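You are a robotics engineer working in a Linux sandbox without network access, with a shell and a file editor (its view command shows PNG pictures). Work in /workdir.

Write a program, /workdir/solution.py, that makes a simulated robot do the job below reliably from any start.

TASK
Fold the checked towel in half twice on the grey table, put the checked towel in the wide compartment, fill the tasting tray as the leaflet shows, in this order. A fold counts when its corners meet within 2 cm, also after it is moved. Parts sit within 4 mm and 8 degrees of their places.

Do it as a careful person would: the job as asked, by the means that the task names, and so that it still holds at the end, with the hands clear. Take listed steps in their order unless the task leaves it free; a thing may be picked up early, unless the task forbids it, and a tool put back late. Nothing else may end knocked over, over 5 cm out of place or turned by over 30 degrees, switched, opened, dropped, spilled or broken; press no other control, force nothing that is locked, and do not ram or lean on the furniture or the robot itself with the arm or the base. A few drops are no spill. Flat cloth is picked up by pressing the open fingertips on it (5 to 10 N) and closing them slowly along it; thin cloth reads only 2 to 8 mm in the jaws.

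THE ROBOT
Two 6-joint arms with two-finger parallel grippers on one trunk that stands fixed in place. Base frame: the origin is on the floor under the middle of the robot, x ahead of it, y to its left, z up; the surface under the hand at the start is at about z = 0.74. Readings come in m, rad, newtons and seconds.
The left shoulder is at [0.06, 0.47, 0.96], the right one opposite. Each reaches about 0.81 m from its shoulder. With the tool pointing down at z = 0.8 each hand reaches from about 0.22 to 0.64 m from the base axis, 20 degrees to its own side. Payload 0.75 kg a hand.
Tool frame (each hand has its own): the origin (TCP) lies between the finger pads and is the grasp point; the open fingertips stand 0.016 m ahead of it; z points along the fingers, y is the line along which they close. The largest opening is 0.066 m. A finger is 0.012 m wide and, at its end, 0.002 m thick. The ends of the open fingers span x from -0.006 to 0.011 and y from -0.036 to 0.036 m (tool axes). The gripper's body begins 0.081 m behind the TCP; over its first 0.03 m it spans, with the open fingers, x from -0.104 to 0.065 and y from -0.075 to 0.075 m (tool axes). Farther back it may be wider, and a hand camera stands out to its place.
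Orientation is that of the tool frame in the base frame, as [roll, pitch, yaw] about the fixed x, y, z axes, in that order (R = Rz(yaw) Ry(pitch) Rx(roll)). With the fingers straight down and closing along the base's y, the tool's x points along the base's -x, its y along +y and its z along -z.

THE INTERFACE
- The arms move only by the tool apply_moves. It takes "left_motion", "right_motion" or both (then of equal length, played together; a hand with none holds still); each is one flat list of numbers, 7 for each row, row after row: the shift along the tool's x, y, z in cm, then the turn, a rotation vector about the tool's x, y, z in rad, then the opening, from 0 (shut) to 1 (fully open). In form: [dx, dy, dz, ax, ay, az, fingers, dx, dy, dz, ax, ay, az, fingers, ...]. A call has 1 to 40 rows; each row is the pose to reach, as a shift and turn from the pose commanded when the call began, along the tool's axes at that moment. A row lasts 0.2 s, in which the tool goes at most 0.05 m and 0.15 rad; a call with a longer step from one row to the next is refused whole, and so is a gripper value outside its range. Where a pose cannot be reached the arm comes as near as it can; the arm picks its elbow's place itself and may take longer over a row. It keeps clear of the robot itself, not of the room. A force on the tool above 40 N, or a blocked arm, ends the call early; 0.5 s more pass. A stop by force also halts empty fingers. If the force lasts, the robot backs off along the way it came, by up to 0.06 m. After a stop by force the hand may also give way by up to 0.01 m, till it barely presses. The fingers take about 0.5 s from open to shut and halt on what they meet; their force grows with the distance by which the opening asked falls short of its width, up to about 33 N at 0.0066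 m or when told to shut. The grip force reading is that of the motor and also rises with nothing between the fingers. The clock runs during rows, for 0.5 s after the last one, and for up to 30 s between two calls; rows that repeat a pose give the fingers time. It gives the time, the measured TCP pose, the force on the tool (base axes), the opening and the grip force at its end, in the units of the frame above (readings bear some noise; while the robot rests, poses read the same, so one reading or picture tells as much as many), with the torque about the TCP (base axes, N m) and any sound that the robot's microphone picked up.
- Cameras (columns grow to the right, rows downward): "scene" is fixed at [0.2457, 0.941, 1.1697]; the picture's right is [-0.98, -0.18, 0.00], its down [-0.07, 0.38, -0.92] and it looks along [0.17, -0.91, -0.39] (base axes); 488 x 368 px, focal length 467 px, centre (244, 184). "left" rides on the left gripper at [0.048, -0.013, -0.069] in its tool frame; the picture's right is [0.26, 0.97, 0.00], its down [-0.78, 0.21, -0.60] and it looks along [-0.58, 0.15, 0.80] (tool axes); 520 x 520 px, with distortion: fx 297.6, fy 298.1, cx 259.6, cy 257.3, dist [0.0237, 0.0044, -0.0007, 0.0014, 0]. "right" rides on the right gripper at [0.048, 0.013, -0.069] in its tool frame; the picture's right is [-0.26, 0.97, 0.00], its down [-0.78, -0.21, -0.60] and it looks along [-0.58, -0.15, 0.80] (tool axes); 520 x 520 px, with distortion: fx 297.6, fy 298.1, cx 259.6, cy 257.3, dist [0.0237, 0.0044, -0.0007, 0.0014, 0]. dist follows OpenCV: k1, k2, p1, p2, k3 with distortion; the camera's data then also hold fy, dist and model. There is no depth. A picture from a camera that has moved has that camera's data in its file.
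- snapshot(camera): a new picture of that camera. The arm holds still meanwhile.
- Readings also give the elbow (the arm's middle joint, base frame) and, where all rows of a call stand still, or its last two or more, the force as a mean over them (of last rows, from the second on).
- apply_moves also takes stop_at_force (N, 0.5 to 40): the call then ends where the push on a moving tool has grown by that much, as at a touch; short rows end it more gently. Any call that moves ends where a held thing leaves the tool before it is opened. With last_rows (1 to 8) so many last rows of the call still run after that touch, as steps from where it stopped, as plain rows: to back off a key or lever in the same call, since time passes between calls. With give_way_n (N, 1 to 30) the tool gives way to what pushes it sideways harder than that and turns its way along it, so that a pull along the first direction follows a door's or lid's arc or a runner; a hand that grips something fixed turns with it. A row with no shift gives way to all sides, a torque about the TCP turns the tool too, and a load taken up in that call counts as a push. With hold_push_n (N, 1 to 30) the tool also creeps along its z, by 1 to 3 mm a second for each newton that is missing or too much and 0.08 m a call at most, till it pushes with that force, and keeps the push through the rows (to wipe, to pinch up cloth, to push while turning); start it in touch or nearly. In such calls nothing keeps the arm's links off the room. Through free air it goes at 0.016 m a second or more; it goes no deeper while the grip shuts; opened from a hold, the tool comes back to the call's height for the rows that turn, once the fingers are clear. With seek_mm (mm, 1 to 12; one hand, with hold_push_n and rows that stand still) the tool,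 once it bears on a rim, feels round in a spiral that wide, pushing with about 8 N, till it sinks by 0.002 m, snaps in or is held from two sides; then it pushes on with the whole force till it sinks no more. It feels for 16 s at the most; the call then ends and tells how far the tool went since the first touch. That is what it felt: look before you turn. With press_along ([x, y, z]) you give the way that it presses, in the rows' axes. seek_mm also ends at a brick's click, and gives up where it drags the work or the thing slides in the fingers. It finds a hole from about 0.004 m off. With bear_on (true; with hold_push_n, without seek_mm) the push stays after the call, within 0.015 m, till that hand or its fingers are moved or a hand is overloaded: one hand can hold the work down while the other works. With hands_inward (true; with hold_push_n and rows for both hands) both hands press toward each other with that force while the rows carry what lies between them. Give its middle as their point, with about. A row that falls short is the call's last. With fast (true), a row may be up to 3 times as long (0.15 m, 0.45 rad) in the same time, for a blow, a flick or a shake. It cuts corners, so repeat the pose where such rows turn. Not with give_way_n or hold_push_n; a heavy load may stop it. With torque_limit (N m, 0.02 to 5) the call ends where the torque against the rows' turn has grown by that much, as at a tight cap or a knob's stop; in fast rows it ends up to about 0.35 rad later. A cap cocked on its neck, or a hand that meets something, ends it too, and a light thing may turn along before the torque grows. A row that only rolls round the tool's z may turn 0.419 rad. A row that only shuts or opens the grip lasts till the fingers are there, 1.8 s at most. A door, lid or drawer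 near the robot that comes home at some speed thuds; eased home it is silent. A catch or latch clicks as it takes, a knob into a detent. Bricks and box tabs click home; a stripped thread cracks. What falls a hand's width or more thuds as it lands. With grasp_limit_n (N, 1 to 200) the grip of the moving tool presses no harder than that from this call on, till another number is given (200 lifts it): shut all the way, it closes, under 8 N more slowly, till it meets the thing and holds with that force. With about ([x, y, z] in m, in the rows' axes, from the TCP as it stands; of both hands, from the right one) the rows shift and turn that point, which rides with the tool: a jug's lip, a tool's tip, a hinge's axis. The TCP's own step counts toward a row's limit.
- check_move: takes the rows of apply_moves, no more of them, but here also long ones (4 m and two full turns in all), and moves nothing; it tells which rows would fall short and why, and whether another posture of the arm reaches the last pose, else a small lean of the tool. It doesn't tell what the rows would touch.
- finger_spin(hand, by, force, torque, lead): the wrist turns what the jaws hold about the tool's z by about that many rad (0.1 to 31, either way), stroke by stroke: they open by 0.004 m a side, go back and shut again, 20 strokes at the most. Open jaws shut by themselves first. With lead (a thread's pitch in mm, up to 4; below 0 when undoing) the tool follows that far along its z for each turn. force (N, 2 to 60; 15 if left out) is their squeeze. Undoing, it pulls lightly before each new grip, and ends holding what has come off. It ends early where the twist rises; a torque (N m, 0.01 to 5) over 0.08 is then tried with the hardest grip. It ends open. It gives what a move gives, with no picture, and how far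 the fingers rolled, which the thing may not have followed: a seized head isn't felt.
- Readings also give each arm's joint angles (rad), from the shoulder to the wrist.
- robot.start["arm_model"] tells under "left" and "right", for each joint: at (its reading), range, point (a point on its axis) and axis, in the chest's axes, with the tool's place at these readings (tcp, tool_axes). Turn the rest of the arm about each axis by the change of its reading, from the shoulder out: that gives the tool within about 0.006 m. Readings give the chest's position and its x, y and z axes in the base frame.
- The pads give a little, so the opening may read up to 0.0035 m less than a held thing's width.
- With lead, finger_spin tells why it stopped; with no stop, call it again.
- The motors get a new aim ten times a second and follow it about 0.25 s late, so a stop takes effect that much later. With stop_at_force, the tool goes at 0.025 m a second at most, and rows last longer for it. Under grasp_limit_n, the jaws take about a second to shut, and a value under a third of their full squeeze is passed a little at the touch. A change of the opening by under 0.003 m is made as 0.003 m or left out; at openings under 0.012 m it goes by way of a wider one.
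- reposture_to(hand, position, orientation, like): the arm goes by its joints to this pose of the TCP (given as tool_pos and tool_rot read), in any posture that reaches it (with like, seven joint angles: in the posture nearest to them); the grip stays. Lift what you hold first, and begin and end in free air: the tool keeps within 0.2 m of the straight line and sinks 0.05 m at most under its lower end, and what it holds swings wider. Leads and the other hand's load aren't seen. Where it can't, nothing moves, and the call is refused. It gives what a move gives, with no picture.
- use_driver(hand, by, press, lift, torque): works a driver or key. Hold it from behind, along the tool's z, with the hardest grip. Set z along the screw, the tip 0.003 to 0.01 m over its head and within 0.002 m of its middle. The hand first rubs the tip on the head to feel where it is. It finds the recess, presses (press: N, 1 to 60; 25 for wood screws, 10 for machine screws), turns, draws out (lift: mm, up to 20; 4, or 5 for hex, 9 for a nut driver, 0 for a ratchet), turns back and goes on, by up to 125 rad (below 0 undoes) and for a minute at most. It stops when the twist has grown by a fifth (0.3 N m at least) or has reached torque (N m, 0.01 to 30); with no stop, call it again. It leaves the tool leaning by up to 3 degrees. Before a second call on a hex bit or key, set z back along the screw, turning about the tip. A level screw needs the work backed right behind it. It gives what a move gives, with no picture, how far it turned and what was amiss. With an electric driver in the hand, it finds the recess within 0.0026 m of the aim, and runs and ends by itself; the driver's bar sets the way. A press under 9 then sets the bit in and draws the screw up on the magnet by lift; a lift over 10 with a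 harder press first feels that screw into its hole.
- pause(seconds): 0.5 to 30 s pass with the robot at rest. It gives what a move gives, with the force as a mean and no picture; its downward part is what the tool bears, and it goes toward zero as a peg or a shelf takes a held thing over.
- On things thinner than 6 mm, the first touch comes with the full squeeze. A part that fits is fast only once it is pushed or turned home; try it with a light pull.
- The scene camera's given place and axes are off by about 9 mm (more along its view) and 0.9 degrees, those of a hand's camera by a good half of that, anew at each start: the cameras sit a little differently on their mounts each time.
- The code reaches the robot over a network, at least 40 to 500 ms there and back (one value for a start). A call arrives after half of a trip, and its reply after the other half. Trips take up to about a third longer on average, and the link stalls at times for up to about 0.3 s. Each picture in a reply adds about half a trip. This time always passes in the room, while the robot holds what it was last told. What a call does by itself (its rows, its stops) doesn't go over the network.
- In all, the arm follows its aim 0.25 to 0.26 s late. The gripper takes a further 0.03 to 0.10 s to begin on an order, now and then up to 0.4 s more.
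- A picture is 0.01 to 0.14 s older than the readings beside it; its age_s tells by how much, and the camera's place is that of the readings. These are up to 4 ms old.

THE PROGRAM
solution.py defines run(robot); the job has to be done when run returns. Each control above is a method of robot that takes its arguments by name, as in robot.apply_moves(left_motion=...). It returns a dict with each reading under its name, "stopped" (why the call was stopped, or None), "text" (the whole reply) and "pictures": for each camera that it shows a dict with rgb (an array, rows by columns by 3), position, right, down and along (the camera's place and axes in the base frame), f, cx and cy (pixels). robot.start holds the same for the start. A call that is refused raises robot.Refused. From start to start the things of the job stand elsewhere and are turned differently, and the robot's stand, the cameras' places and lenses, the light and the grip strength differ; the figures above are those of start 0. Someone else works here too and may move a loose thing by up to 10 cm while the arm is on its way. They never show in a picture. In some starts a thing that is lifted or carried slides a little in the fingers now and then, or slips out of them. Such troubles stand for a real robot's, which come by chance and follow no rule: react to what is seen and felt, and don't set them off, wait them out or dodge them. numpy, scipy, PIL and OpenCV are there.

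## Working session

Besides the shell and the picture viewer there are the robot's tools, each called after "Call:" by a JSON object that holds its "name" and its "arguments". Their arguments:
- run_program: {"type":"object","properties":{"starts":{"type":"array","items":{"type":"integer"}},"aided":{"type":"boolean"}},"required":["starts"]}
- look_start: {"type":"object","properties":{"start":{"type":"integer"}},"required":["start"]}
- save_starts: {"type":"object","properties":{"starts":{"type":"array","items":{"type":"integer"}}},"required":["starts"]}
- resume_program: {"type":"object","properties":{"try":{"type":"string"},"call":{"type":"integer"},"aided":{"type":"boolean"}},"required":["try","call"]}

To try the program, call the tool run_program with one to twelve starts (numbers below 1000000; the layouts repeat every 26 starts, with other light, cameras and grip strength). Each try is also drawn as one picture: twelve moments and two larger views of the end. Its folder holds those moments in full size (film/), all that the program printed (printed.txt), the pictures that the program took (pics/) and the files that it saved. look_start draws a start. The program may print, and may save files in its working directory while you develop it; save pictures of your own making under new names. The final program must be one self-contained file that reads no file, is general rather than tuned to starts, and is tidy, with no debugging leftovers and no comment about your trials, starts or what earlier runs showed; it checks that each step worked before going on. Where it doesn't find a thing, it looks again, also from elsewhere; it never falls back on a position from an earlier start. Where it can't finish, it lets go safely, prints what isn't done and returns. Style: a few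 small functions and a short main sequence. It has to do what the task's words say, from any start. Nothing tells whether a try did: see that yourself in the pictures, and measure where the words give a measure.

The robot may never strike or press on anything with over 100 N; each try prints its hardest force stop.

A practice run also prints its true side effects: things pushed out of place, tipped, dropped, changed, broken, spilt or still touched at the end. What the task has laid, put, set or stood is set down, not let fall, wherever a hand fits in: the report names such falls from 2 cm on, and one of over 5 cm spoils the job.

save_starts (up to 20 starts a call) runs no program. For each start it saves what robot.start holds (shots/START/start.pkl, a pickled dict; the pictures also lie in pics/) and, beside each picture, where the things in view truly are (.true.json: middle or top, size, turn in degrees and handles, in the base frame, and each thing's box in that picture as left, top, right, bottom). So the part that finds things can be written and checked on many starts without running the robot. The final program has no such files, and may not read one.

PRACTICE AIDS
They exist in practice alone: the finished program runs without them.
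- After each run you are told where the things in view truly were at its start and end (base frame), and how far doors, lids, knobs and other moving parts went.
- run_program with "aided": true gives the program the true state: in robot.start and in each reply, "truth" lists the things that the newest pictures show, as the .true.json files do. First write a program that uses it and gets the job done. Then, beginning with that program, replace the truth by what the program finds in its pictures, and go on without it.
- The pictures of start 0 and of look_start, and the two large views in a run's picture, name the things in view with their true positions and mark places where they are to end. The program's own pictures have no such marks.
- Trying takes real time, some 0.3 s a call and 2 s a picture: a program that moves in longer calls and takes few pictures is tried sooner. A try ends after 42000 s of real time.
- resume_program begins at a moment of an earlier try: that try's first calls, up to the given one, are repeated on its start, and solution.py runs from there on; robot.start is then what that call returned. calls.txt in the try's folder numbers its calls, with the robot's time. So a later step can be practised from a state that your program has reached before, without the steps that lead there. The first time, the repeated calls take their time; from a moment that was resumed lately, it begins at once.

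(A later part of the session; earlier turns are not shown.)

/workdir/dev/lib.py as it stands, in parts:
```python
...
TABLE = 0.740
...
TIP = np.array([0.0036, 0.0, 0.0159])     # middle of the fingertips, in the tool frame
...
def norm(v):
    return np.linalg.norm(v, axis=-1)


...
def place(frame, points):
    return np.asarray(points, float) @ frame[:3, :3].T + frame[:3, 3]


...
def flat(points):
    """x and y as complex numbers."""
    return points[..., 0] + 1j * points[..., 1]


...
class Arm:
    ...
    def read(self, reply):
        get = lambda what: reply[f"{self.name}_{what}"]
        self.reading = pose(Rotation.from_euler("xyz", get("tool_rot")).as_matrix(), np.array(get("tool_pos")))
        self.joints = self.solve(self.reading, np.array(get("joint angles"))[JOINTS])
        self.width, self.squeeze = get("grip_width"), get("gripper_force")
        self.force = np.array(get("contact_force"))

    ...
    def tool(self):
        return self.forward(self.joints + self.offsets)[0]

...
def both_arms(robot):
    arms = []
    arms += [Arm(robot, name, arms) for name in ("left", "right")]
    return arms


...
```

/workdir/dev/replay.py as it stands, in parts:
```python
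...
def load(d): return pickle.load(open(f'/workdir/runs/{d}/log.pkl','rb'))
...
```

Call:
{"name": "run_program", "arguments": {"starts": [0,2,4,7,3,5,6,8,12,16,20,23], "aided": true}}

```text
start 0: the program ran to its end; ended at 129 s after 81 calls; force stops 0; side effects: none; picture: runs/034_start0/film.png
truly, at the start (base frame, m): checked towel middle [0.386, 0.019, 0.741], its own corners [[0.231, -0.188, 0.741], [0.532, -0.186, 0.741], [0.535, 0.216, 0.741], [0.233, 0.214, 0.742]], 100% lying open; grey table top [0.585, -0.05, 0.74], turned -90.0 degrees; wide compartment top [0.41, -0.396, 0.748], turned -90.0 degrees; honey pot middle [0.7, 0.238, 0.77], turned 88.0 degrees; honey dipper middle [0.509, 0.302, 0.803], turned -83.0 degrees; pot lid middle [0.434, 0.385, 0.753], turned 16.0 degrees; pale honey jar middle [0.325, 0.314, 0.765], turned 99.0 degrees; amber honey jar middle [0.415, 0.292, 0.765], turned 18.0 degrees; dark honey jar middle [0.494, 0.485, 0.765], turned 90.0 degrees; tasting tray middle [0.41, -0.355, 0.755], turned -90.0 degrees; dipper stand middle [0.509, 0.302, 0.755], turned -83.0 degrees
truly, at the end (base frame, m): checked towel middle [0.402, -0.398, 0.756], its own corners [[0.32, -0.326, 0.756], [0.324, -0.31, 0.753], [0.311, -0.317, 0.75], [0.316, -0.321, 0.749]], 25% lying open; grey table top [0.585, -0.05, 0.74], turned -90.0 degrees; wide compartment top [0.41, -0.396, 0.748], turned -90.0 degrees; honey pot middle [0.7, 0.238, 0.77], turned 88.0 degrees; honey dipper middle [0.509, 0.302, 0.803], turned -83.0 degrees; pot lid middle [0.434, 0.385, 0.753], turned 16.0 degrees; pale honey jar middle [0.325, 0.314, 0.765], turned 99.0 degrees; amber honey jar middle [0.415, 0.292, 0.765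], turned 18.0 degrees; dark honey jar middle [0.494, 0.485, 0.765], turned 90.0 degrees; tasting tray middle [0.41, -0.355, 0.755], turned -90.0 degrees; dipper stand middle [0.509, 0.302, 0.755], turned -83.0 degrees; tray leaflet middle [0.773, -0.062, 0.873], turned -103.0 degrees

start 2: the program ran to its end; ended at 217 s after 120 calls; force stops 0; side effects: none; picture: runs/034_start2/film.png
truly, at the start (base frame, m): checked towel middle [0.42, 0.031, 0.741], its own corners [[0.262, -0.174, 0.741], [0.563, -0.177, 0.741], [0.572, 0.226, 0.741], [0.27, 0.229, 0.742]], 100% lying open; grey table top [0.585, -0.05, 0.74], turned -90.0 degrees; wide compartment top [0.41, -0.396, 0.748], turned -90.0 degrees; honey pot middle [0.365, 0.304, 0.77], turned -171.0 degrees; honey dipper middle [0.666, 0.231, 0.803], turned -117.0 degrees; pot lid middle [0.309, 0.447, 0.753], turned 61.0 degrees; pale honey jar middle [0.483, 0.307, 0.765], turned 149.0 degrees; amber honey jar middle [0.667, 0.34, 0.765], turned 56.0 degrees; dark honey jar middle [0.457, 0.492, 0.765], turned 52.0 degrees; tasting tray middle [0.41, -0.355, 0.755], turned -90.0 degrees; folded teal t-shirt middle [0.44, 1.047, 0.771], turned -89.0 degrees; folded teal t-shirt middle [0.432, 1.05, 0.75], turned -91.0 degrees
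truly, at the end (base frame, m): checked towel middle [0.406, -0.384, 0.754], its own corners [[0.361, -0.308, 0.757], [0.334, -0.296, 0.768], [0.321, -0.299, 0.765], [0.329, -0.297, 0.765]], 26% lying open; grey table top [0.585, -0.05, 0.74], turned -90.0 degrees; wide compartment top [0.41, -0.396, 0.748], turned -90.0 degrees; honey pot middle [0.365, 0.304, 0.77], turned -171.0 degrees; honey dipper middle [0.666, 0.231, 0.803], turned -117.0 degrees; pot lid middle [0.309, 0.447, 0.753], turned 61.0 degrees; pale honey jar middle [0.483, 0.307, 0.765], turned 149.0 degrees; amber honey jar middle [0.667, 0.34, 0.765], turned 56.0 degrees; dark honey jar middle [0.457, 0.492, 0.765], turned 52.0 degrees; tasting tray middle [0.41, -0.355, 0.755], turned -90.0 degrees; dipper stand middle [0.666, 0.231, 0.755], turned -117.0 degrees

start 4: the program ran to its end; ended at 186 s after 102 calls; force stops 0; side effects: none; picture: runs/034_start4/film.png
truly, at the start (base frame, m): checked towel middle [0.462, 0.022, 0.741], its own corners [[0.3, -0.18, 0.741], [0.601, -0.188, 0.741], [0.617, 0.215, 0.741], [0.316, 0.223, 0.742]], 100% lying open; grey table top [0.585, -0.05, 0.74], turned -90.0 degrees; wide compartment top [0.41, -0.396, 0.748], turned -90.0 degrees; honey pot middle [0.474, 0.424, 0.77], turned -62.0 degrees; honey dipper middle [0.674, 0.144, 0.803], turned -103.0 degrees; pot lid middle [0.487, 0.31, 0.753], turned 34.0 degrees; pale honey jar middle [0.394, 0.392, 0.765], turned -95.0 degrees; amber honey jar middle [0.397, 0.304, 0.765], turned -113.0 degrees; dark honey jar middle [0.296, 0.408, 0.765], turned -2.0 degrees; dipper stand middle [0.674, 0.144, 0.755], turned -103.0 degrees; tasting tray middle [0.41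, -0.355, 0.755], turned -90.0 degrees
truly, at the end (base frame, m): checked towel middle [0.406, -0.388, 0.754], its own corners [[0.311, -0.327, 0.759], [0.31, -0.314, 0.749], [0.308, -0.323, 0.75], [0.315, -0.317, 0.749]], 26% lying open; grey table top [0.585, -0.05, 0.74], turned -90.0 degrees; wide compartment top [0.41, -0.396, 0.748], turned -90.0 degrees; honey pot middle [0.474, 0.424, 0.77], turned -62.0 degrees; honey dipper middle [0.674, 0.144, 0.803], turned -103.0 degrees; pot lid middle [0.487, 0.31, 0.753], turned 34.0 degrees; pale honey jar middle [0.394, 0.392, 0.765], turned -95.0 degrees; amber honey jar middle [0.397, 0.304, 0.765], turned -113.0 degrees; dark honey jar middle [0.296, 0.408, 0.765], turned -2.0 degrees; tasting tray middle [0.41, -0.355, 0.755], turned -90.0 degrees; tray leaflet middle [0.728, -0.188, 0.873], turned -89.0 degrees

start 7: the program ran to its end; ended at 151 s after 83 calls; force stops 0; side effects: none; picture: runs/034_start7/film.png
truly, at the start (base frame, m): checked towel middle [0.385, 0.02, 0.741], its own corners [[0.222, -0.181, 0.741], [0.523, -0.191, 0.741], [0.541, 0.211, 0.741], [0.24, 0.221, 0.742]], 100% lying open; grey table top [0.585, -0.05, 0.74], turned -90.0 degrees; wide compartment top [0.41, -0.396, 0.748], turned -90.0 degrees; honey pot middle [0.682, 0.295, 0.77], turned -131.0 degrees; honey dipper middle [0.577, 0.281, 0.803], turned -73.0 degrees; pot lid middle [0.525, 0.463, 0.753], turned 140.0 degrees; pale honey jar middle [0.265, 0.456, 0.765], turned -29.0 degrees; amber honey jar middle [0.281, 0.349, 0.765], turned -156.0 degrees; dark honey jar middle [0.52, 0.371, 0.765], turned 172.0 degrees; tasting tray middle [0.41, -0.355, 0.755], turned -90.0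 degrees; tray leaflet middle [0.746, -0.07, 0.873], turned -106.0 degrees; folded teal t-shirt middle [0.44, 1.047, 0.771], turned -89.0 degrees; folded teal t-shirt middle [0.432, 1.05, 0.75], turned -91.0 degrees
truly, at the end (base frame, m): checked towel middle [0.403, -0.398, 0.757], its own corners [[0.391, -0.349, 0.755], [0.32, -0.322, 0.756], [0.326, -0.314, 0.756], [0.363, -0.267, 0.763]], 28% lying open; grey table top [0.585, -0.05, 0.74], turned -90.0 degrees; wide compartment top [0.41, -0.396, 0.748], turned -90.0 degrees; honey pot middle [0.682, 0.295, 0.77], turned -131.0 degrees; honey dipper middle [0.577, 0.281, 0.803], turned -73.0 degrees; pot lid middle [0.525, 0.463, 0.753], turned 140.0 degrees; pale honey jar middle [0.265, 0.456, 0.765], turned -29.0 degrees; amber honey jar middle [0.281, 0.349, 0.765], turned -156.0 degrees; dark honey jar middle [0.52, 0.371, 0.765], turned 172.0 degrees; tasting tray middle [0.41, -0.355, 0.755], turned -90.0 degrees; dipper stand middle [0.577, 0.281, 0.755], turned -73.0 degrees; tray leaflet middle [0.746, -0.07, 0.873], turned -106.0 degrees

start 3: the program ran to its end; ended at 162 s after 84 calls; force stops 0; side effects: none; picture: runs/034_start3/film.png
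truly, at the start (base frame, m): checked towel middle [0.488, 0.018, 0.741], its own corners [[0.335, -0.191, 0.741], [0.637, -0.185, 0.741], [0.634, 0.217, 0.741], [0.333, 0.212, 0.742]], 100% lying open; grey table top [0.635, -0.05, 0.74], turned -90.0 degrees; wide compartment top [0.46, -0.396, 0.748], turned -90.0 degrees; honey pot middle [0.486, 0.451, 0.77], turned 77.0 degrees; honey dipper middle [0.536, 0.269, 0.803], turned -107.0 degrees; pot lid middle [0.63, 0.417, 0.753], turned 37.0 degrees; pale honey jar middle [0.763, 0.255, 0.765], turned -23.0 degrees; amber honey jar middle [0.444, 0.35, 0.765], turned -157.0 degrees; dark honey jar middle [0.79, 0.327, 0.765], turned 4.0 degrees; dipper stand middle [0.536, 0.269, 0.755], turned -107.0 degrees; tasting tray middle [0.46, -0.355, 0.755], turned -90.0 degrees
truly, at the end (base frame, m): checked towel middle [0.459, -0.387, 0.755], its own corners [[0.411, -0.314, 0.755], [0.362, -0.308, 0.753], [0.364, -0.313, 0.75], [0.372, -0.31, 0.749]], 25% lying open; grey table top [0.635, -0.05, 0.74], turned -90.0 degrees; wide compartment top [0.46, -0.396, 0.748], turned -90.0 degrees; honey pot middle [0.486, 0.451, 0.77], turned 77.0 degrees; honey dipper middle [0.536, 0.269, 0.803], turned -107.0 degrees; pot lid middle [0.63, 0.417, 0.753], turned 37.0 degrees; pale honey jar middle [0.763, 0.255, 0.765], turned -23.0 degrees; amber honey jar middle [0.444, 0.35, 0.765], turned -157.0 degrees; tasting tray middle [0.46, -0.355, 0.755], turned -90.0 degrees; dipper stand middle [0.536, 0.269, 0.755], turned -107.0 degrees; tray leaflet middle [0.826, -0.063, 0.873], turned -93.0 degrees

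start 5: the program ran to its end; ended at 143 s after 85 calls; force stops 0; side effects: none; picture: runs/034_start5/film.png
truly, at the start (base frame, m): checked towel middle [0.514, -0.023, 0.741], its own corners [[0.365, -0.235, 0.741], [0.666, -0.224, 0.741], [0.657, 0.178, 0.741], [0.356, 0.168, 0.742]], 100% lying open; grey table top [0.635, -0.1, 0.74], turned -90.0 degrees; wide compartment top [0.46, -0.446, 0.748], turned -90.0 degrees; honey pot middle [0.649, 0.358, 0.77], turned 107.0 degrees; honey dipper middle [0.721, 0.198, 0.803], turned -127.0 degrees; pot lid middle [0.458, 0.286, 0.753], turned 85.0 degrees; pale honey jar middle [0.402, 0.378, 0.765], turned -133.0 degrees; amber honey jar middle [0.536, 0.369, 0.765], turned -144.0 degrees; dark honey jar middle [0.325, 0.239, 0.765], turned 150.0 degrees; tasting tray middle [0.46, -0.405, 0.755], turned -90.0 degrees
truly, at the end (base frame, m): checked towel middle [0.451, -0.445, 0.754], its own corners [[0.362, -0.371, 0.754], [0.359, -0.363, 0.753], [0.356, -0.367, 0.75], [0.364, -0.372, 0.749]], 26% lying open; grey table top [0.635, -0.1, 0.74], turned -90.0 degrees; wide compartment top [0.46, -0.446, 0.748], turned -90.0 degrees; honey pot middle [0.649, 0.358, 0.77], turned 107.0 degrees; pot lid middle [0.458, 0.286, 0.753], turned 85.0 degrees; pale honey jar middle [0.402, 0.378, 0.765], turned -133.0 degrees; amber honey jar middle [0.536, 0.369, 0.765], turned -144.0 degrees; dark honey jar middle [0.325, 0.239, 0.765], turned 150.0 degrees; tasting tray middle [0.46, -0.405, 0.755], turned -90.0 degrees; tray leaflet middle [0.802, -0.264, 0.873], turned -85.0 degrees

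start 6: the program ran to its end; ended at 135 s after 82 calls; force stops 0; side effects: none; picture: runs/034_start6/film.png
truly, at the start (base frame, m): checked towel middle [0.556, 0.013, 0.741], its own corners [[0.4, -0.194, 0.741], [0.701, -0.193, 0.741], [0.706, 0.209, 0.741], [0.404, 0.209, 0.742]], 100% lying open; grey table top [0.685, -0.05, 0.74], turned -90.0 degrees; wide compartment top [0.51, -0.396, 0.748], turned -90.0 degrees; honey pot middle [0.712, 0.362, 0.77], turned -171.0 degrees; honey dipper middle [0.719, 0.259, 0.803], turned -101.0 degrees; pot lid middle [0.537, 0.307, 0.753], turned -68.0 degrees; pale honey jar middle [0.455, 0.451, 0.765], turned -21.0 degrees; amber honey jar middle [0.452, 0.299, 0.765], turned -83.0 degrees; dark honey jar middle [0.384, 0.385, 0.765], turned -101.0 degrees; tasting tray middle [0.51, -0.355, 0.755], turned -90.0 degrees
truly, at the end (base frame, m): checked towel middle [0.507, -0.396, 0.756], its own corners [[0.416, -0.326, 0.76], [0.417, -0.316, 0.751], [0.412, -0.32, 0.749], [0.421, -0.318, 0.749]], 25% lying open; grey table top [0.685, -0.05, 0.74], turned -90.0 degrees; wide compartment top [0.51, -0.396, 0.748], turned -90.0 degrees; honey pot middle [0.712, 0.362, 0.77], turned -171.0 degrees; honey dipper middle [0.719, 0.259, 0.803], turned -101.0 degrees; pot lid middle [0.537, 0.307, 0.753], turned -68.0 degrees; pale honey jar middle [0.455, 0.451, 0.765], turned -21.0 degrees; amber honey jar middle [0.452, 0.299, 0.765], turned -83.0 degrees; dark honey jar middle [0.384, 0.385, 0.765], turned -101.0 degrees; tasting tray middle [0.51, -0.355, 0.755], turned -90.0 degrees; dipper stand middle [0.719, 0.259, 0.755], turned -101.0 degrees; tray leaflet middle [0.866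, -0.03, 0.873], turned -73.0 degrees

start 8: the program ran to its end; ended at 137 s after 85 calls; force stops 0; side effects: none; picture: runs/034_start8/film.png
truly, at the start (base frame, m): checked towel middle [0.38, 0.028, 0.741], its own corners [[0.225, -0.179, 0.741], [0.526, -0.177, 0.741], [0.529, 0.225, 0.741], [0.227, 0.223, 0.742]], 100% lying open; grey table top [0.585, -0.05, 0.74], turned -90.0 degrees; wide compartment top [0.41, -0.396, 0.748], turned -90.0 degrees; honey pot middle [0.63, 0.374, 0.77], turned 82.0 degrees; honey dipper middle [0.668, 0.259, 0.803], turned -72.0 degrees; pot lid middle [0.385, 0.382, 0.753], turned -141.0 degrees; pale honey jar middle [0.503, 0.323, 0.765], turned 35.0 degrees; amber honey jar middle [0.291, 0.337, 0.765], turned -97.0 degrees; dark honey jar middle [0.299, 0.424, 0.765], turned 160.0 degrees; tasting tray middle [0.41, -0.355, 0.755], turned -90.0 degrees; folded teal t-shirt middle [0.44, 1.047, 0.771], turned -89.0 degrees; folded teal t-shirt middle [0.432, 1.05, 0.75], turned -91.0 degrees
truly, at the end (base frame, m): checked towel middle [0.399, -0.396, 0.754], its own corners [[0.309, -0.326, 0.754], [0.308, -0.317, 0.751], [0.299, -0.326, 0.75], [0.304, -0.328, 0.749]], 26% lying open; grey table top [0.585, -0.05, 0.74], turned -90.0 degrees; wide compartment top [0.41, -0.396, 0.748], turned -90.0 degrees; honey pot middle [0.63, 0.374, 0.77], turned 82.0 degrees; pot lid middle [0.385, 0.382, 0.753], turned -141.0 degrees; pale honey jar middle [0.503, 0.323, 0.765], turned 35.0 degrees; amber honey jar middle [0.291, 0.337, 0.765], turned -97.0 degrees; dark honey jar middle [0.299, 0.424, 0.765], turned 160.0 degrees; tasting tray middle [0.41, -0.355, 0.755], turned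 -90.0 degrees

start 12: the program ran to its end; ended at 132 s after 83 calls; force stops 0; side effects: none; picture: runs/034_start12/film.png
truly, at the start (base frame, m): checked towel middle [0.43, 0.017, 0.741], its own corners [[0.268, -0.185, 0.741], [0.569, -0.193, 0.741], [0.585, 0.209, 0.741], [0.284, 0.217, 0.742]], 100% lying open; grey table top [0.585, -0.05, 0.74], turned -90.0 degrees; wide compartment top [0.41, -0.396, 0.748], turned -90.0 degrees; honey pot middle [0.705, 0.286, 0.77], turned -153.0 degrees; honey dipper middle [0.655, 0.168, 0.803], turned -121.0 degrees; pot lid middle [0.473, 0.356, 0.753], turned 59.0 degrees; pale honey jar middle [0.351, 0.438, 0.765], turned 7.0 degrees; amber honey jar middle [0.562, 0.395, 0.765], turned -128.0 degrees; dark honey jar middle [0.337, 0.318, 0.765], turned -52.0 degrees; tasting tray middle [0.41, -0.355, 0.755], turned -90.0 degrees; dipper stand middle [0.655, 0.168, 0.755], turned -121.0 degrees
truly, at the end (base frame, m): checked towel middle [0.403, -0.397, 0.753], its own corners [[0.31, -0.332, 0.754], [0.312, -0.317, 0.752], [0.304, -0.325, 0.75], [0.312, -0.323, 0.749]], 26% lying open; grey table top [0.585, -0.05, 0.74], turned -90.0 degrees; wide compartment top [0.41, -0.396, 0.748], turned -90.0 degrees; honey pot middle [0.705, 0.286, 0.77], turned -153.0 degrees; honey dipper middle [0.655, 0.168, 0.803], turned -121.0 degrees; pot lid middle [0.473, 0.356, 0.753], turned 59.0 degrees; pale honey jar middle [0.351, 0.438, 0.765], turned 7.0 degrees; amber honey jar middle [0.562, 0.395, 0.765], turned -128.0 degrees; dark honey jar middle [0.337, 0.318, 0.765], turned -52.0 degrees; tasting tray middle [0.41, -0.355, 0.755], turned -90.0 degrees; dipper stand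 middle [0.655, 0.168, 0.755], turned -121.0 degrees; tray leaflet middle [0.756, -0.189, 0.873], turned -91.0 degrees

start 16: the program ran to its end; ended at 153 s after 85 calls; force stops 0; side effects: none; picture: runs/034_start16/film.png
truly, at the start (base frame, m): checked towel middle [0.42, 0.031, 0.741], its own corners [[0.262, -0.174, 0.741], [0.563, -0.177, 0.741], [0.572, 0.226, 0.741], [0.27, 0.229, 0.742]], 100% lying open; grey table top [0.585, -0.05, 0.74], turned -90.0 degrees; wide compartment top [0.41, -0.396, 0.748], turned -90.0 degrees; honey pot middle [0.335, 0.293, 0.77], turned -9.0 degrees; honey dipper middle [0.671, 0.173, 0.803], turned -52.0 degrees; pot lid middle [0.465, 0.32, 0.753], turned -61.0 degrees; pale honey jar middle [0.68, 0.457, 0.765], turned -27.0 degrees; amber honey jar middle [0.389, 0.493, 0.765], turned 122.0 degrees; dark honey jar middle [0.316, 0.402, 0.765], turned 35.0 degrees; dipper stand middle [0.671, 0.173, 0.755], turned -52.0 degrees; tasting tray middle [0.41, -0.355, 0.755], turned -90.0 degrees
truly, at the end (base frame, m): checked towel middle [0.401, -0.392, 0.755], its own corners [[0.312, -0.318, 0.755], [0.314, -0.311, 0.753], [0.302, -0.318, 0.75], [0.311, -0.319, 0.749]], 25% lying open; grey table top [0.585, -0.05, 0.74], turned -90.0 degrees; wide compartment top [0.41, -0.396, 0.748], turned -90.0 degrees; honey pot middle [0.335, 0.293, 0.77], turned -9.0 degrees; honey dipper middle [0.671, 0.173, 0.803], turned -52.0 degrees; pale honey jar middle [0.68, 0.457, 0.765], turned -27.0 degrees; amber honey jar middle [0.389, 0.493, 0.765], turned 122.0 degrees; dark honey jar middle [0.316, 0.402, 0.765], turned 35.0 degrees; tasting tray middle [0.41, -0.355, 0.755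], turned -90.0 degrees; dipper stand middle [0.671, 0.173, 0.755], turned -52.0 degrees; tray leaflet middle [0.746, -0.191, 0.873], turned -79.0 degrees

start 20: the program ran to its end; ended at 150 s after 83 calls; force stops 0; side effects: none; picture: runs/034_start20/film.png
truly, at the start (base frame, m): checked towel middle [0.447, 0.02, 0.741], its own corners [[0.3, -0.193, 0.741], [0.601, -0.179, 0.741], [0.588, 0.223, 0.741], [0.287, 0.21, 0.742]], 100% lying open; grey table top [0.585, -0.05, 0.74], turned -90.0 degrees; wide compartment top [0.41, -0.396, 0.748], turned -90.0 degrees; honey pot middle [0.726, 0.386, 0.77], turned -169.0 degrees; honey dipper middle [0.573, 0.295, 0.803], turned -95.0 degrees; pot lid middle [0.527, 0.444, 0.753], turned 7.0 degrees; pale honey jar middle [0.353, 0.395, 0.765], turned -54.0 degrees; amber honey jar middle [0.528, 0.364, 0.765], turned 175.0 degrees; dark honey jar middle [0.398, 0.282, 0.765], turned 155.0 degrees; tasting tray middle [0.41, -0.355, 0.755], turned -90.0 degrees; folded teal t-shirt middle [0.44, 1.047, 0.771], turned -89.0 degrees; folded teal t-shirt middle [0.431, 1.05, 0.75], turned -91.0 degrees
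truly, at the end (base frame, m): checked towel middle [0.407, -0.392, 0.755], its own corners [[0.32, -0.319, 0.755], [0.319, -0.311, 0.753], [0.314, -0.312, 0.75], [0.323, -0.311, 0.749]], 25% lying open; grey table top [0.585, -0.05, 0.74], turned -90.0 degrees; wide compartment top [0.41, -0.396, 0.748], turned -90.0 degrees; honey pot middle [0.726, 0.386, 0.77], turned -169.0 degrees; honey dipper middle [0.573, 0.295, 0.803], turned -95.0 degrees; pot lid middle [0.527, 0.444, 0.753], turned 7.0 degrees; pale honey jar middle [0.353, 0.395, 0.765], turned -54.0 degrees; amber honey jar middle [0.528, 0.364, 0.765], turned 175.0 degrees; dark honey jar middle [0.398, 0.282, 0.765], turned 155.0 degrees; tasting tray middle [0.41, -0.355, 0.755], turned -90.0 degrees; dipper stand middle [0.573, 0.296, 0.755], turned -95.0 degrees; tray leaflet middle [0.776, -0.027, 0.873], turned -96.0 degrees

start 23: the program ran to its end; ended at 125 s after 84 calls; force stops 0; side effects: none; picture: runs/034_start23/film.png
truly, at the start (base frame, m): checked towel middle [0.453, 0.015, 0.741], its own corners [[0.293, -0.189, 0.741], [0.595, -0.194, 0.741], [0.606, 0.209, 0.741], [0.305, 0.214, 0.742]], 100% lying open; grey table top [0.585, -0.05, 0.74], turned -90.0 degrees; wide compartment top [0.41, -0.396, 0.748], turned -90.0 degrees; honey pot middle [0.395, 0.306, 0.77], turned 70.0 degrees; honey dipper middle [0.638, 0.308, 0.803], turned -99.0 degrees; pot lid middle [0.519, 0.385, 0.753], turned -43.0 degrees; pale honey jar middle [0.682, 0.172, 0.765], turned 170.0 degrees; amber honey jar middle [0.512, 0.279, 0.765], turned -84.0 degrees; dark honey jar middle [0.285, 0.299, 0.765], turned 34.0 degrees; tasting tray middle [0.41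, -0.355, 0.755], turned -90.0 degrees; dipper stand middle [0.638, 0.308, 0.755], turned -99.0 degrees
truly, at the end (base frame, m): checked towel middle [0.406, -0.394, 0.753], its own corners [[0.321, -0.318, 0.756], [0.318, -0.311, 0.753], [0.315, -0.314, 0.75], [0.325, -0.314, 0.749]], 26% lying open; grey table top [0.585, -0.05, 0.74], turned -90.0 degrees; wide compartment top [0.41, -0.396, 0.748], turned -90.0 degrees; honey pot middle [0.395, 0.306, 0.77], turned 70.0 degrees; honey dipper middle [0.638, 0.308, 0.803], turned -99.0 degrees; pale honey jar middle [0.682, 0.172, 0.765], turned 170.0 degrees; dark honey jar middle [0.285, 0.299, 0.765], turned 34.0 degrees; tasting tray middle [0.41, -0.355, 0.755], turned -90.0 degrees; dipper stand middle [0.638, 0.308, 0.755], turned -99.0 degrees
```

```bash
cd /workdir/dev; cat > sp.py <<'E'
"""spine table, by variant"""
import sys,glob,pickle,numpy as np
from lib import *
class R:
    def __init__(s,st): s.start=st
T=[]
for run in sys.argv[1:]:
  for d in sorted(glob.glob(f'../runs/{run}_start*'),key=lambda d:int(d.split('start')[1])):
    log=pickle.load(open(d+'/log.pkl','rb')); arms=both_arms(R(log[0][1])); right=arms[1]; K={}; seq=[]; W={}; P={}; Q={}
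    for e in log[1:]:
        if e[0]=='keep':
            K[e[1]]=e[2]; W[e[1]]=right.width; P[e[1]]=right.tip; Q[e[1]]=right.squeeze
            if e[1]=='calib': right.offsets,right.remount=e[2]['right']
            if e[1]=='twisted': seq=[]
            if e[1]=='see' and 'lift' not in K: way=e[2][2]
            continue
        if 'right_tool_pos' in e[2]: right.read(e[2])
        if 'twisted' in K and e[0]=='apply_moves' and 'lift' not in K: seq.append((e,right.tool.copy(),right.width,right.force.copy()))
    V=' '.join(f'{k[:3]}{v}' for k,v in K.get('V',{}).items() if v)
    if 'in' not in K: T.append((V,'%s %2s unfinished'%(run,d.split('start')[1]))); continue
    k=[k for k,q in enumerate(seq) if q[0][1].get('hold_push_n')][0]; g=K['gauge']; m=max(k+1,len(seq)-2)
    F=lambda q:place(q[1],[TIP+[0,q[2]/2,0],TIP-[0,q[2]/2,0]]); z=lambda q:1e3*(F(q)[:,2].min()-TABLE)
    c=flat(K['twisted'])+g; inner=flat(max(F(seq[k]),key=lambda p:p[1])); o=lambda p,i:1e3*(p-c[i])/way
    e=flat(K.get('end',K['in'])); sh=lambda i:1e3*((e[i]-e[2])-(c[i]-c[2])); tip=flat(place(seq[m][1],TIP)); gap=lambda e:1e3*max(norm(a-b) for a in e for b in e)
    T.append((V,'%s %2s ov %2.0f %2.0f | rise %4.1f Fz %2.0f %2.0f dy %3.0f | w %4.1f %4.1f %4.1f sq %2.0f | hem %3.0f %3.0f %3.0f| c0 %3.0f,%3.0f c1 %3.0f,%3.0f c3 %3.0f,%3.0f S %2.0f [%2.0f>%2.0f] %s'%(run,d.split('start')[1],o(inner,3).real+148,o(inner,0).real+145,z(seq[m])-z(seq[k]),seq[k][3][2],seq[m][3][2],1e3*(tip-inner).imag,1e3*seq[m][2],1e3*W['lift'],1e3*W['in'],Q['in'],*[1e3*((flat(K['in'])[i]+g).imag-P['in'][1]) for i in(3,2,0)],sh(0).real,sh(0).imag,sh(1).real,sh(1).imag,sh(3).real,sh(3).imag,max(abs(sh(a)-sh(b)) for a in range(4) for b in range(4)),gap(K['twisted']),gap(K.get('end',K['in'])),''.join((q[0][2]['stopped'] or '')[:4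] for q in seq[k:]))))
for v,s in sorted(T): print('%-18s'%v,s)
E
python3 sp.py 034; grep -h "AGAIN\|Trace\|Error" ../runs/034*/out.txt
```

```text
rel7               034  4 ov 49 43 | rise  2.2 Fz 11  9 dy -11 | w  6.7  2.9  2.9 sq 33 | hem 121 115 111| c0 -16, -0 c1  -6,  3 c3   2, 12 S 22 [26>16] 
rel7               034 12 ov 51 46 | rise  1.6 Fz 13 13 dy -14 | w  8.5  3.7  3.7 sq 31 | hem 118 116 109| c0  -5, -9 c1  -3, -4 c3   0,  2 S 12 [16>15] 
rel7 lim6          034  5 ov 51 44 | rise  2.0 Fz 12  8 dy -14 | w  8.6  8.6  9.0 sq  7 | hem 119 124 120| c0  -1, -2 c1  -1, -4 c3   1,  1 S  5 [15>11] 
rel7 lim6          034 23 ov 48 42 | rise  1.7 Fz 14 12 dy -16 | w 10.6 10.1 10.1 sq  8 | hem 127 127 123| c0  -2, -6 c1  -4, -9 c3   4,  1 S 13 [14>10] 
sha0.5             034  2 ov 28 28 | rise  1.8 Fz 11  8 dy -26 | w  3.0  2.9  2.9 sq 31 | hem 142 140 130| c0  -6,  1 c1  -1, -3 c3   4,  7 S 12 [47>42] 
sha0.5             034  8 ov 55 45 | rise  0.3 Fz 12 14 dy -31 | w  8.9  5.7  5.7 sq 25 | hem 110 112 112| c0   0, -3 c1   0, -3 c3   2,  2 S  5 [17>13] 
sha0.5 lim6        034  3 ov 43 35 | rise  0.6 Fz 14 13 dy -28 | w  6.1  3.8  3.8 sq  4 | hem 128 125 124| c0  -5,  6 c1  -3, -1 c3   4,  9 S 12 [53>49] 
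sha0.5 lim6        034 20 ov 49 44 | rise  0.6 Fz 14 12 dy -27 | w  8.6  5.8  5.8 sq  8 | hem 127 126 118| c0  -2, -6 c1  -4, -8 c3   3,  4 S 14 [13>10] 
sha1               034  0 ov 51 51 | rise  1.4 Fz 11  7 dy -49 | w  3.9  3.5  3.5 sq 33 | hem 119 123 114| c0  -4, -3 c1   2, -3 c3  -1, -1 S  6 [16>17] 
sha1               034  6 ov 47 44 | rise  0.9 Fz 13  8 dy -50 | w  6.7  3.4  3.5 sq 34 | hem 122 120 113| c0   0, -3 c1  -3, -4 c3   1,  5 S 10 [14>14] 
sha1 lim6          034  7 ov 66 92 | rise  1.1 Fz 14 10 dy -52 | w  6.0  4.2  4.2 sq  5 | hem 171 124  87| c0 -19, -2 c1  -4, -7 c3  31, 49 S 71 [92>87] 
sha1 lim6          034 16 ov 65 47 | rise  1.4 Fz 12 11 dy -53 | w  3.9  3.6  3.6 sq  8 | hem 118 120 120| c0  -5,-11 c1  -9,-12 c3   2,  2 S 18 [28>14] 
   AGAIN 39 the fingers missed a layer of the towel
   AGAIN 57 the fingers missed a layer of the towel
   AGAIN 38 the fingers missed a layer of the towel
```

```bash
cd /workdir/dev; cat ft.py; python3 ft.py 034 2>&1 | cut -c1-200; cat ft2.py; python3 ft2.py 034 | cut -c1-200
```

```text
"""flip table: ft.py RUN..."""
import sys,glob,pickle,re,numpy as np, lib
from lib import *
class R:
    def __init__(s,st): s.start=st
def rows(run):
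  for d in sorted(glob.glob(f'../runs/{run}_start*'),key=lambda d:int(d.split('start')[1])):
    try: log=pickle.load(open(d+'/log.pkl','rb'))
    except Exception: continue
    arms=both_arms(R(log[0][1])); right=arms[1]; K={}; st=0; out={}; lastr=None
    for e in log[1:]:
        if e[0]=='keep':
            K.setdefault(e[1],e[2])
            if e[1]=='calib': right.offsets,right.remount=e[2]['right']
            if e[1]=='top' and 'top' not in out: out['top']=right.tip.copy(); out['wt']=right.width
            continue
        if 'right_tool_pos' in e[2]: right.read(e[2])
        if 'fold1' in K and 'top' not in K and e[0]=='apply_moves':
            if e[1].get('hold_push_n'): out['press']=(right.tool.copy(),right.width); st=1; out['n']=out.get('n',0)+1
            elif st==1: out['pinch']=(right.tip.copy(),right.width); st=2
    if 'press' not in out or not np.ndim(K.get('fold1',0)): continue
    g=K['gauge']; c=flat(K['fold1'])+g; T,w=out['press']
    f=place(T,[TIP+[0,w/2,0],TIP-[0,w/2,0]]); inner,outer=sorted(f,key=lambda p:-p[1])
    txt=open(d+'/out.txt').read(); h=re.search(r'hang \d+ \[(\S+), (\S+)\] (\S+) (\S+)',txt)
    way=[e[2][2] for e in log if e[0]=='keep' and e[1]=='see'][0]
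    i=lambda k:(flat(inner)-c[k])/way
    s='%s %2s n%d ov1 %4.1f ov0 %4.1f in1 %5.1f in0 %5.1f zi %3.1f zo %4.1f w %.1f dx %4.1f dy %4.1f'%(run,d.split('start')[1],out['n'],1e3*i(1).imag,1e3*i(0).imag,-1e3*i(1).real,-1e3*i(0).real,1e3*(inner[2]-TABLE),1e3*(outer[2]-TABLE),1e3*out['pinch'][1],1e3*(out['pinch'][0][0]-inner[0]),1e3*(out['pinch'][0][1]-inner[1]))
    if 'top' in out:
        t=K['top']-out['top']+at_height(g,0); s+=' wt %.1f c0 %s c1 %s'%(1e3*out['wt'],(1e3*t[0]).astype(int).tolist(),(1e3*t[1]).astype(int).tolist())
    if h: s+=' v %.0f q %.2f'%(float(h[2]),float(h[4]))
    r=K.get('shed',K.get('fold2'))
    if r is not None:
        gp=max(np.linalg.norm(r[a]-r[b]) for a in range(4) for b in range(4)); r=flat(r)
        s+=' => [%.0f] c0 %d,%d c1 %d,%d'%(1e3*gp,*(1e3*np.array([r[0]-r[2],r[1]-r[2]]).view(float)))
    print(s.replace(', ',','))
for run in sys.argv[1:]: rows(run)
034  0 n1 ov1 47.0 ov0 53.2 in1  86.2 in0  80.4 zi 4.0 zo  1.0 w 3.9 dx -2.5 dy -1.5 wt 3.7 c0 [27,-39,-4] c1 [47,-50,-12] v 32 q 1.33 => [18] c0 -5,-14 c1 11,-11
034  2 n7 ov1 140.6 ov0 148.1 in1  79.4 in0  66.6 zi 3.1 zo  0.8 w 3.5 dx  5.2 dy  0.8 wt 3.0 c0 [37,-39,9] c1 [58,-41,26] v 30 q 1.10 => [53] c0 -7,-52 c1 8,-13
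034  3 n1 ov1 46.5 ov0 52.9 in1  84.7 in0  77.0 zi 4.5 zo  2.1 w 4.1 dx  0.6 dy  0.2 wt 3.8 c0 [59,-32,-12] c1 [62,-44,-13] v 28 q 1.31 => [53] c0 -4,-53 c1 6,-1
034  4 n4 ov1 95.6 ov0 101.9 in1  88.2 in0  81.4 zi 3.0 zo  0.2 w 4.1 dx  8.0 dy -1.1 wt 3.4 c0 [59,-36,-7] c1 [66,-34,-15] v 29 q 0.48 => [32] c0 -4,-23 c1 6,-11
034  5 n1 ov1 47.9 ov0 54.3 in1  83.6 in0  72.8 zi 4.5 zo  1.5 w 6.5 dx  4.1 dy -4.0 wt 6.1 c0 [40,-45,-11] c1 [51,-43,-17] v 32 q 1.58 => [15] c0 -2,-6 c1 8,-4
034  6 n1 ov1 48.8 ov0 55.1 in1  81.4 in0  71.6 zi 3.6 zo  0.9 w 4.5 dx  5.1 dy -2.1 wt 4.3 c0 [50,-36,-13] c1 [58,-38,-12] v 34 q 1.05 => [13] c0 -2,-5 c1 9,-6
034  7 n1 ov1 49.4 ov0 55.4 in1  80.6 in0  75.6 zi 2.4 zo -0.4 w 3.6 dx  2.5 dy -0.3 wt 3.3 c0 [48,4,-49] c1 [32,-45,-19] v 27 q 1.46 => [103] c0 -26,-97 c1 -1,2
034  8 n1 ov1 49.8 ov0 59.8 in1  82.9 in0  72.9 zi 3.1 zo  0.4 w 4.3 dx  4.4 dy -3.4 wt 4.1 c0 [52,-33,-15] c1 [65,-34,-8] v 32 q 1.62 => [17] c0 3,-11 c1 12,-9
034 12 n1 ov1 49.0 ov0 59.0 in1  84.8 in0  74.8 zi 3.2 zo  0.2 w 4.6 dx  2.6 dy -3.7 wt 4.4 c0 [51,-41,-10] c1 [64,-40,-7] v 32 q 1.65 => [18] c0 3,-13 c1 13,-12
034 16 n1 ov1 46.8 ov0 54.1 in1  84.4 in0  76.7 zi 2.8 zo  0.3 w 4.8 dx  0.2 dy -1.4 wt 4.5 c0 [37,-46,-13] c1 [49,-45,-17] v 41 q 1.51 => [34] c0 12,-18 c1 22,-26
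034 20 n1 ov1 48.6 ov0 55.9 in1  78.8 in0  72.0 zi 3.9 zo  1.2 w 4.5 dx  4.0 dy -1.5 wt 4.2 c0 [48,-35,-11] c1 [58,-35,-10] v 32 q 1.64 => [15] c0 1,-11 c1 11,-9
034 23 n1 ov1 48.7 ov0 56.7 in1  80.2 in0  72.2 zi 3.5 zo  0.9 w 4.1 dx  3.7 dy -0.4 wt 3.9 c0 [37,-46,-5] c1 [49,-47,-9] v 31 q 1.69 => [15] c0 2,-8 c1 13,-7
import sys,glob,pickle,re,numpy as np, lib
from lib import *
class R:
    def __init__(s,st): s.start=st
T=[]
for run in sys.argv[1:]:
  for d in sorted(glob.glob(f'../runs/{run}_start*'),key=lambda d:int(d.split('start')[1])):
    log=pickle.load(open(d+'/log.pkl','rb'))
    arms=both_arms(R(log[0][1])); right=arms[1]; K={}; seq=[]; wt=0
    for e in log[1:]:
        if e[0]=='keep':
            K.setdefault(e[1],e[2])
            if e[1]=='calib': right.offsets,right.remount=e[2]['right']
            if e[1]=='top': wt=right.width; break
            continue
        if 'right_tool_pos' in e[2]: right.read(e[2])
        if 'fold1' in K and e[0]=='apply_moves': seq.append((e,right.tool.copy(),right.width,right.force.copy(),np.array(e[2]['right_moment'])))
    ks=[k for k,q in enumerate(seq) if q[0][1].get('hold_push_n')]; k=ks[0]
    z=lambda q:1e3*(place(q[1],[TIP+[0,q[2]/2,0],TIP-[0,q[2]/2,0]])[:,2].min()-TABLE)
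    roll=lambda q:np.degrees(np.arcsin(q[1][2,1]))
    T.append((wt if len(ks)==1 else seq[k+1][2],'%s %2s n%d wt %.1f w %.1f | z %4.1f %4.1f %4.1f rise %4.1f| Fz %5.1f %5.1f %5.1f %5.1f | roll %.1f %.1f %.1f | Mx %.2f %.2f %.2f %s x %.2f'%(run,d.split('start')[1],len(ks),1e3*wt,1e3*seq[k+1][2],*[z(q) for q in seq[k-1:k+2]],z(seq[k+1])-z(seq[k]),*[q[3][2] for q in seq[k-2:k+2]],*[roll(q) for q in seq[k-1:k+2]],*[q[4][0] for q in seq[k-2:k+1]],(seq[k+1][0][2]['stopped'] or '')[:6],seq[k][1][0,3])))
for _,s in sorted(T): print(s)
034  2 n7 wt 3.0 w 2.2 | z  2.5  1.2  2.9 rise  1.7| Fz   3.1   2.4   8.4   6.0 | roll 2.5 2.4 14.9 | Mx -0.22 -0.19 -0.22  x 0.34
034  7 n1 wt 3.3 w 3.6 | z  2.2 -0.4  0.9 rise  1.4| Fz   2.1   3.6   4.8   5.4 | roll 2.6 2.4 14.6 | Mx -0.10 -0.10 0.02  x 0.34
034  4 n4 wt 3.4 w 3.4 | z  1.1 -0.2  1.2 rise  1.4| Fz   2.9   3.3   7.5   7.6 | roll 2.5 2.4 14.8 | Mx -0.15 -0.09 -0.20  x 0.34
034  0 n1 wt 3.7 w 3.9 | z  2.3  1.0  2.2 rise  1.1| Fz   3.4   3.5   8.8   8.0 | roll 2.5 2.6 15.2 | Mx -0.08 -0.16 -0.32  x 0.33
034  3 n1 wt 3.8 w 4.1 | z  2.7  2.1  3.4 rise  1.3| Fz   2.5   3.1  10.0   8.6 | roll 2.0 2.1 15.1 | Mx 0.05 -0.13 -0.34  x 0.39
034 23 n1 wt 3.9 w 4.1 | z  2.7  0.9  2.0 rise  1.0| Fz   2.4   3.4   8.9   9.3 | roll 2.3 2.2 14.7 | Mx -0.18 -0.16 -0.22  x 0.34
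034  8 n1 wt 4.1 w 4.3 | z  3.2  0.4  1.4 rise  1.0| Fz   2.4   3.0   7.4   7.3 | roll 2.3 2.3 14.2 | Mx -0.17 -0.18 -0.17  x 0.35
034 20 n1 wt 4.2 w 4.5 | z  1.2  1.2  2.4 rise  1.2| Fz   2.7   4.5  10.3  10.1 | roll 2.4 2.3 14.0 | Mx -0.12 -0.21 -0.24  x 0.35
034  6 n1 wt 4.3 w 4.5 | z  1.6  0.9  1.3 rise  0.4| Fz   2.6   2.7  11.7   8.7 | roll 2.3 2.4 14.5 | Mx -0.08 -0.10 -0.30  x 0.44
034 12 n1 wt 4.4 w 4.6 | z  0.5  0.2  1.1 rise  0.9| Fz   2.5   3.4   8.8   9.2 | roll 2.5 2.6 14.8 | Mx -0.25 -0.21 -0.29  x 0.34
034 16 n1 wt 4.5 w 4.8 | z  0.6  0.3  1.5 rise  1.2| Fz   3.5   2.3   8.1   8.3 | roll 2.2 2.2 14.3 | Mx -0.17 -0.18 -0.20  x 0.34
034  5 n1 wt 6.1 w 6.5 | z  1.8  1.5  2.0 rise  0.5| Fz   3.0   4.7  11.2  10.1 | roll 2.6 2.6 14.1 | Mx -0.13 -0.18 -0.34  x 0.41
```

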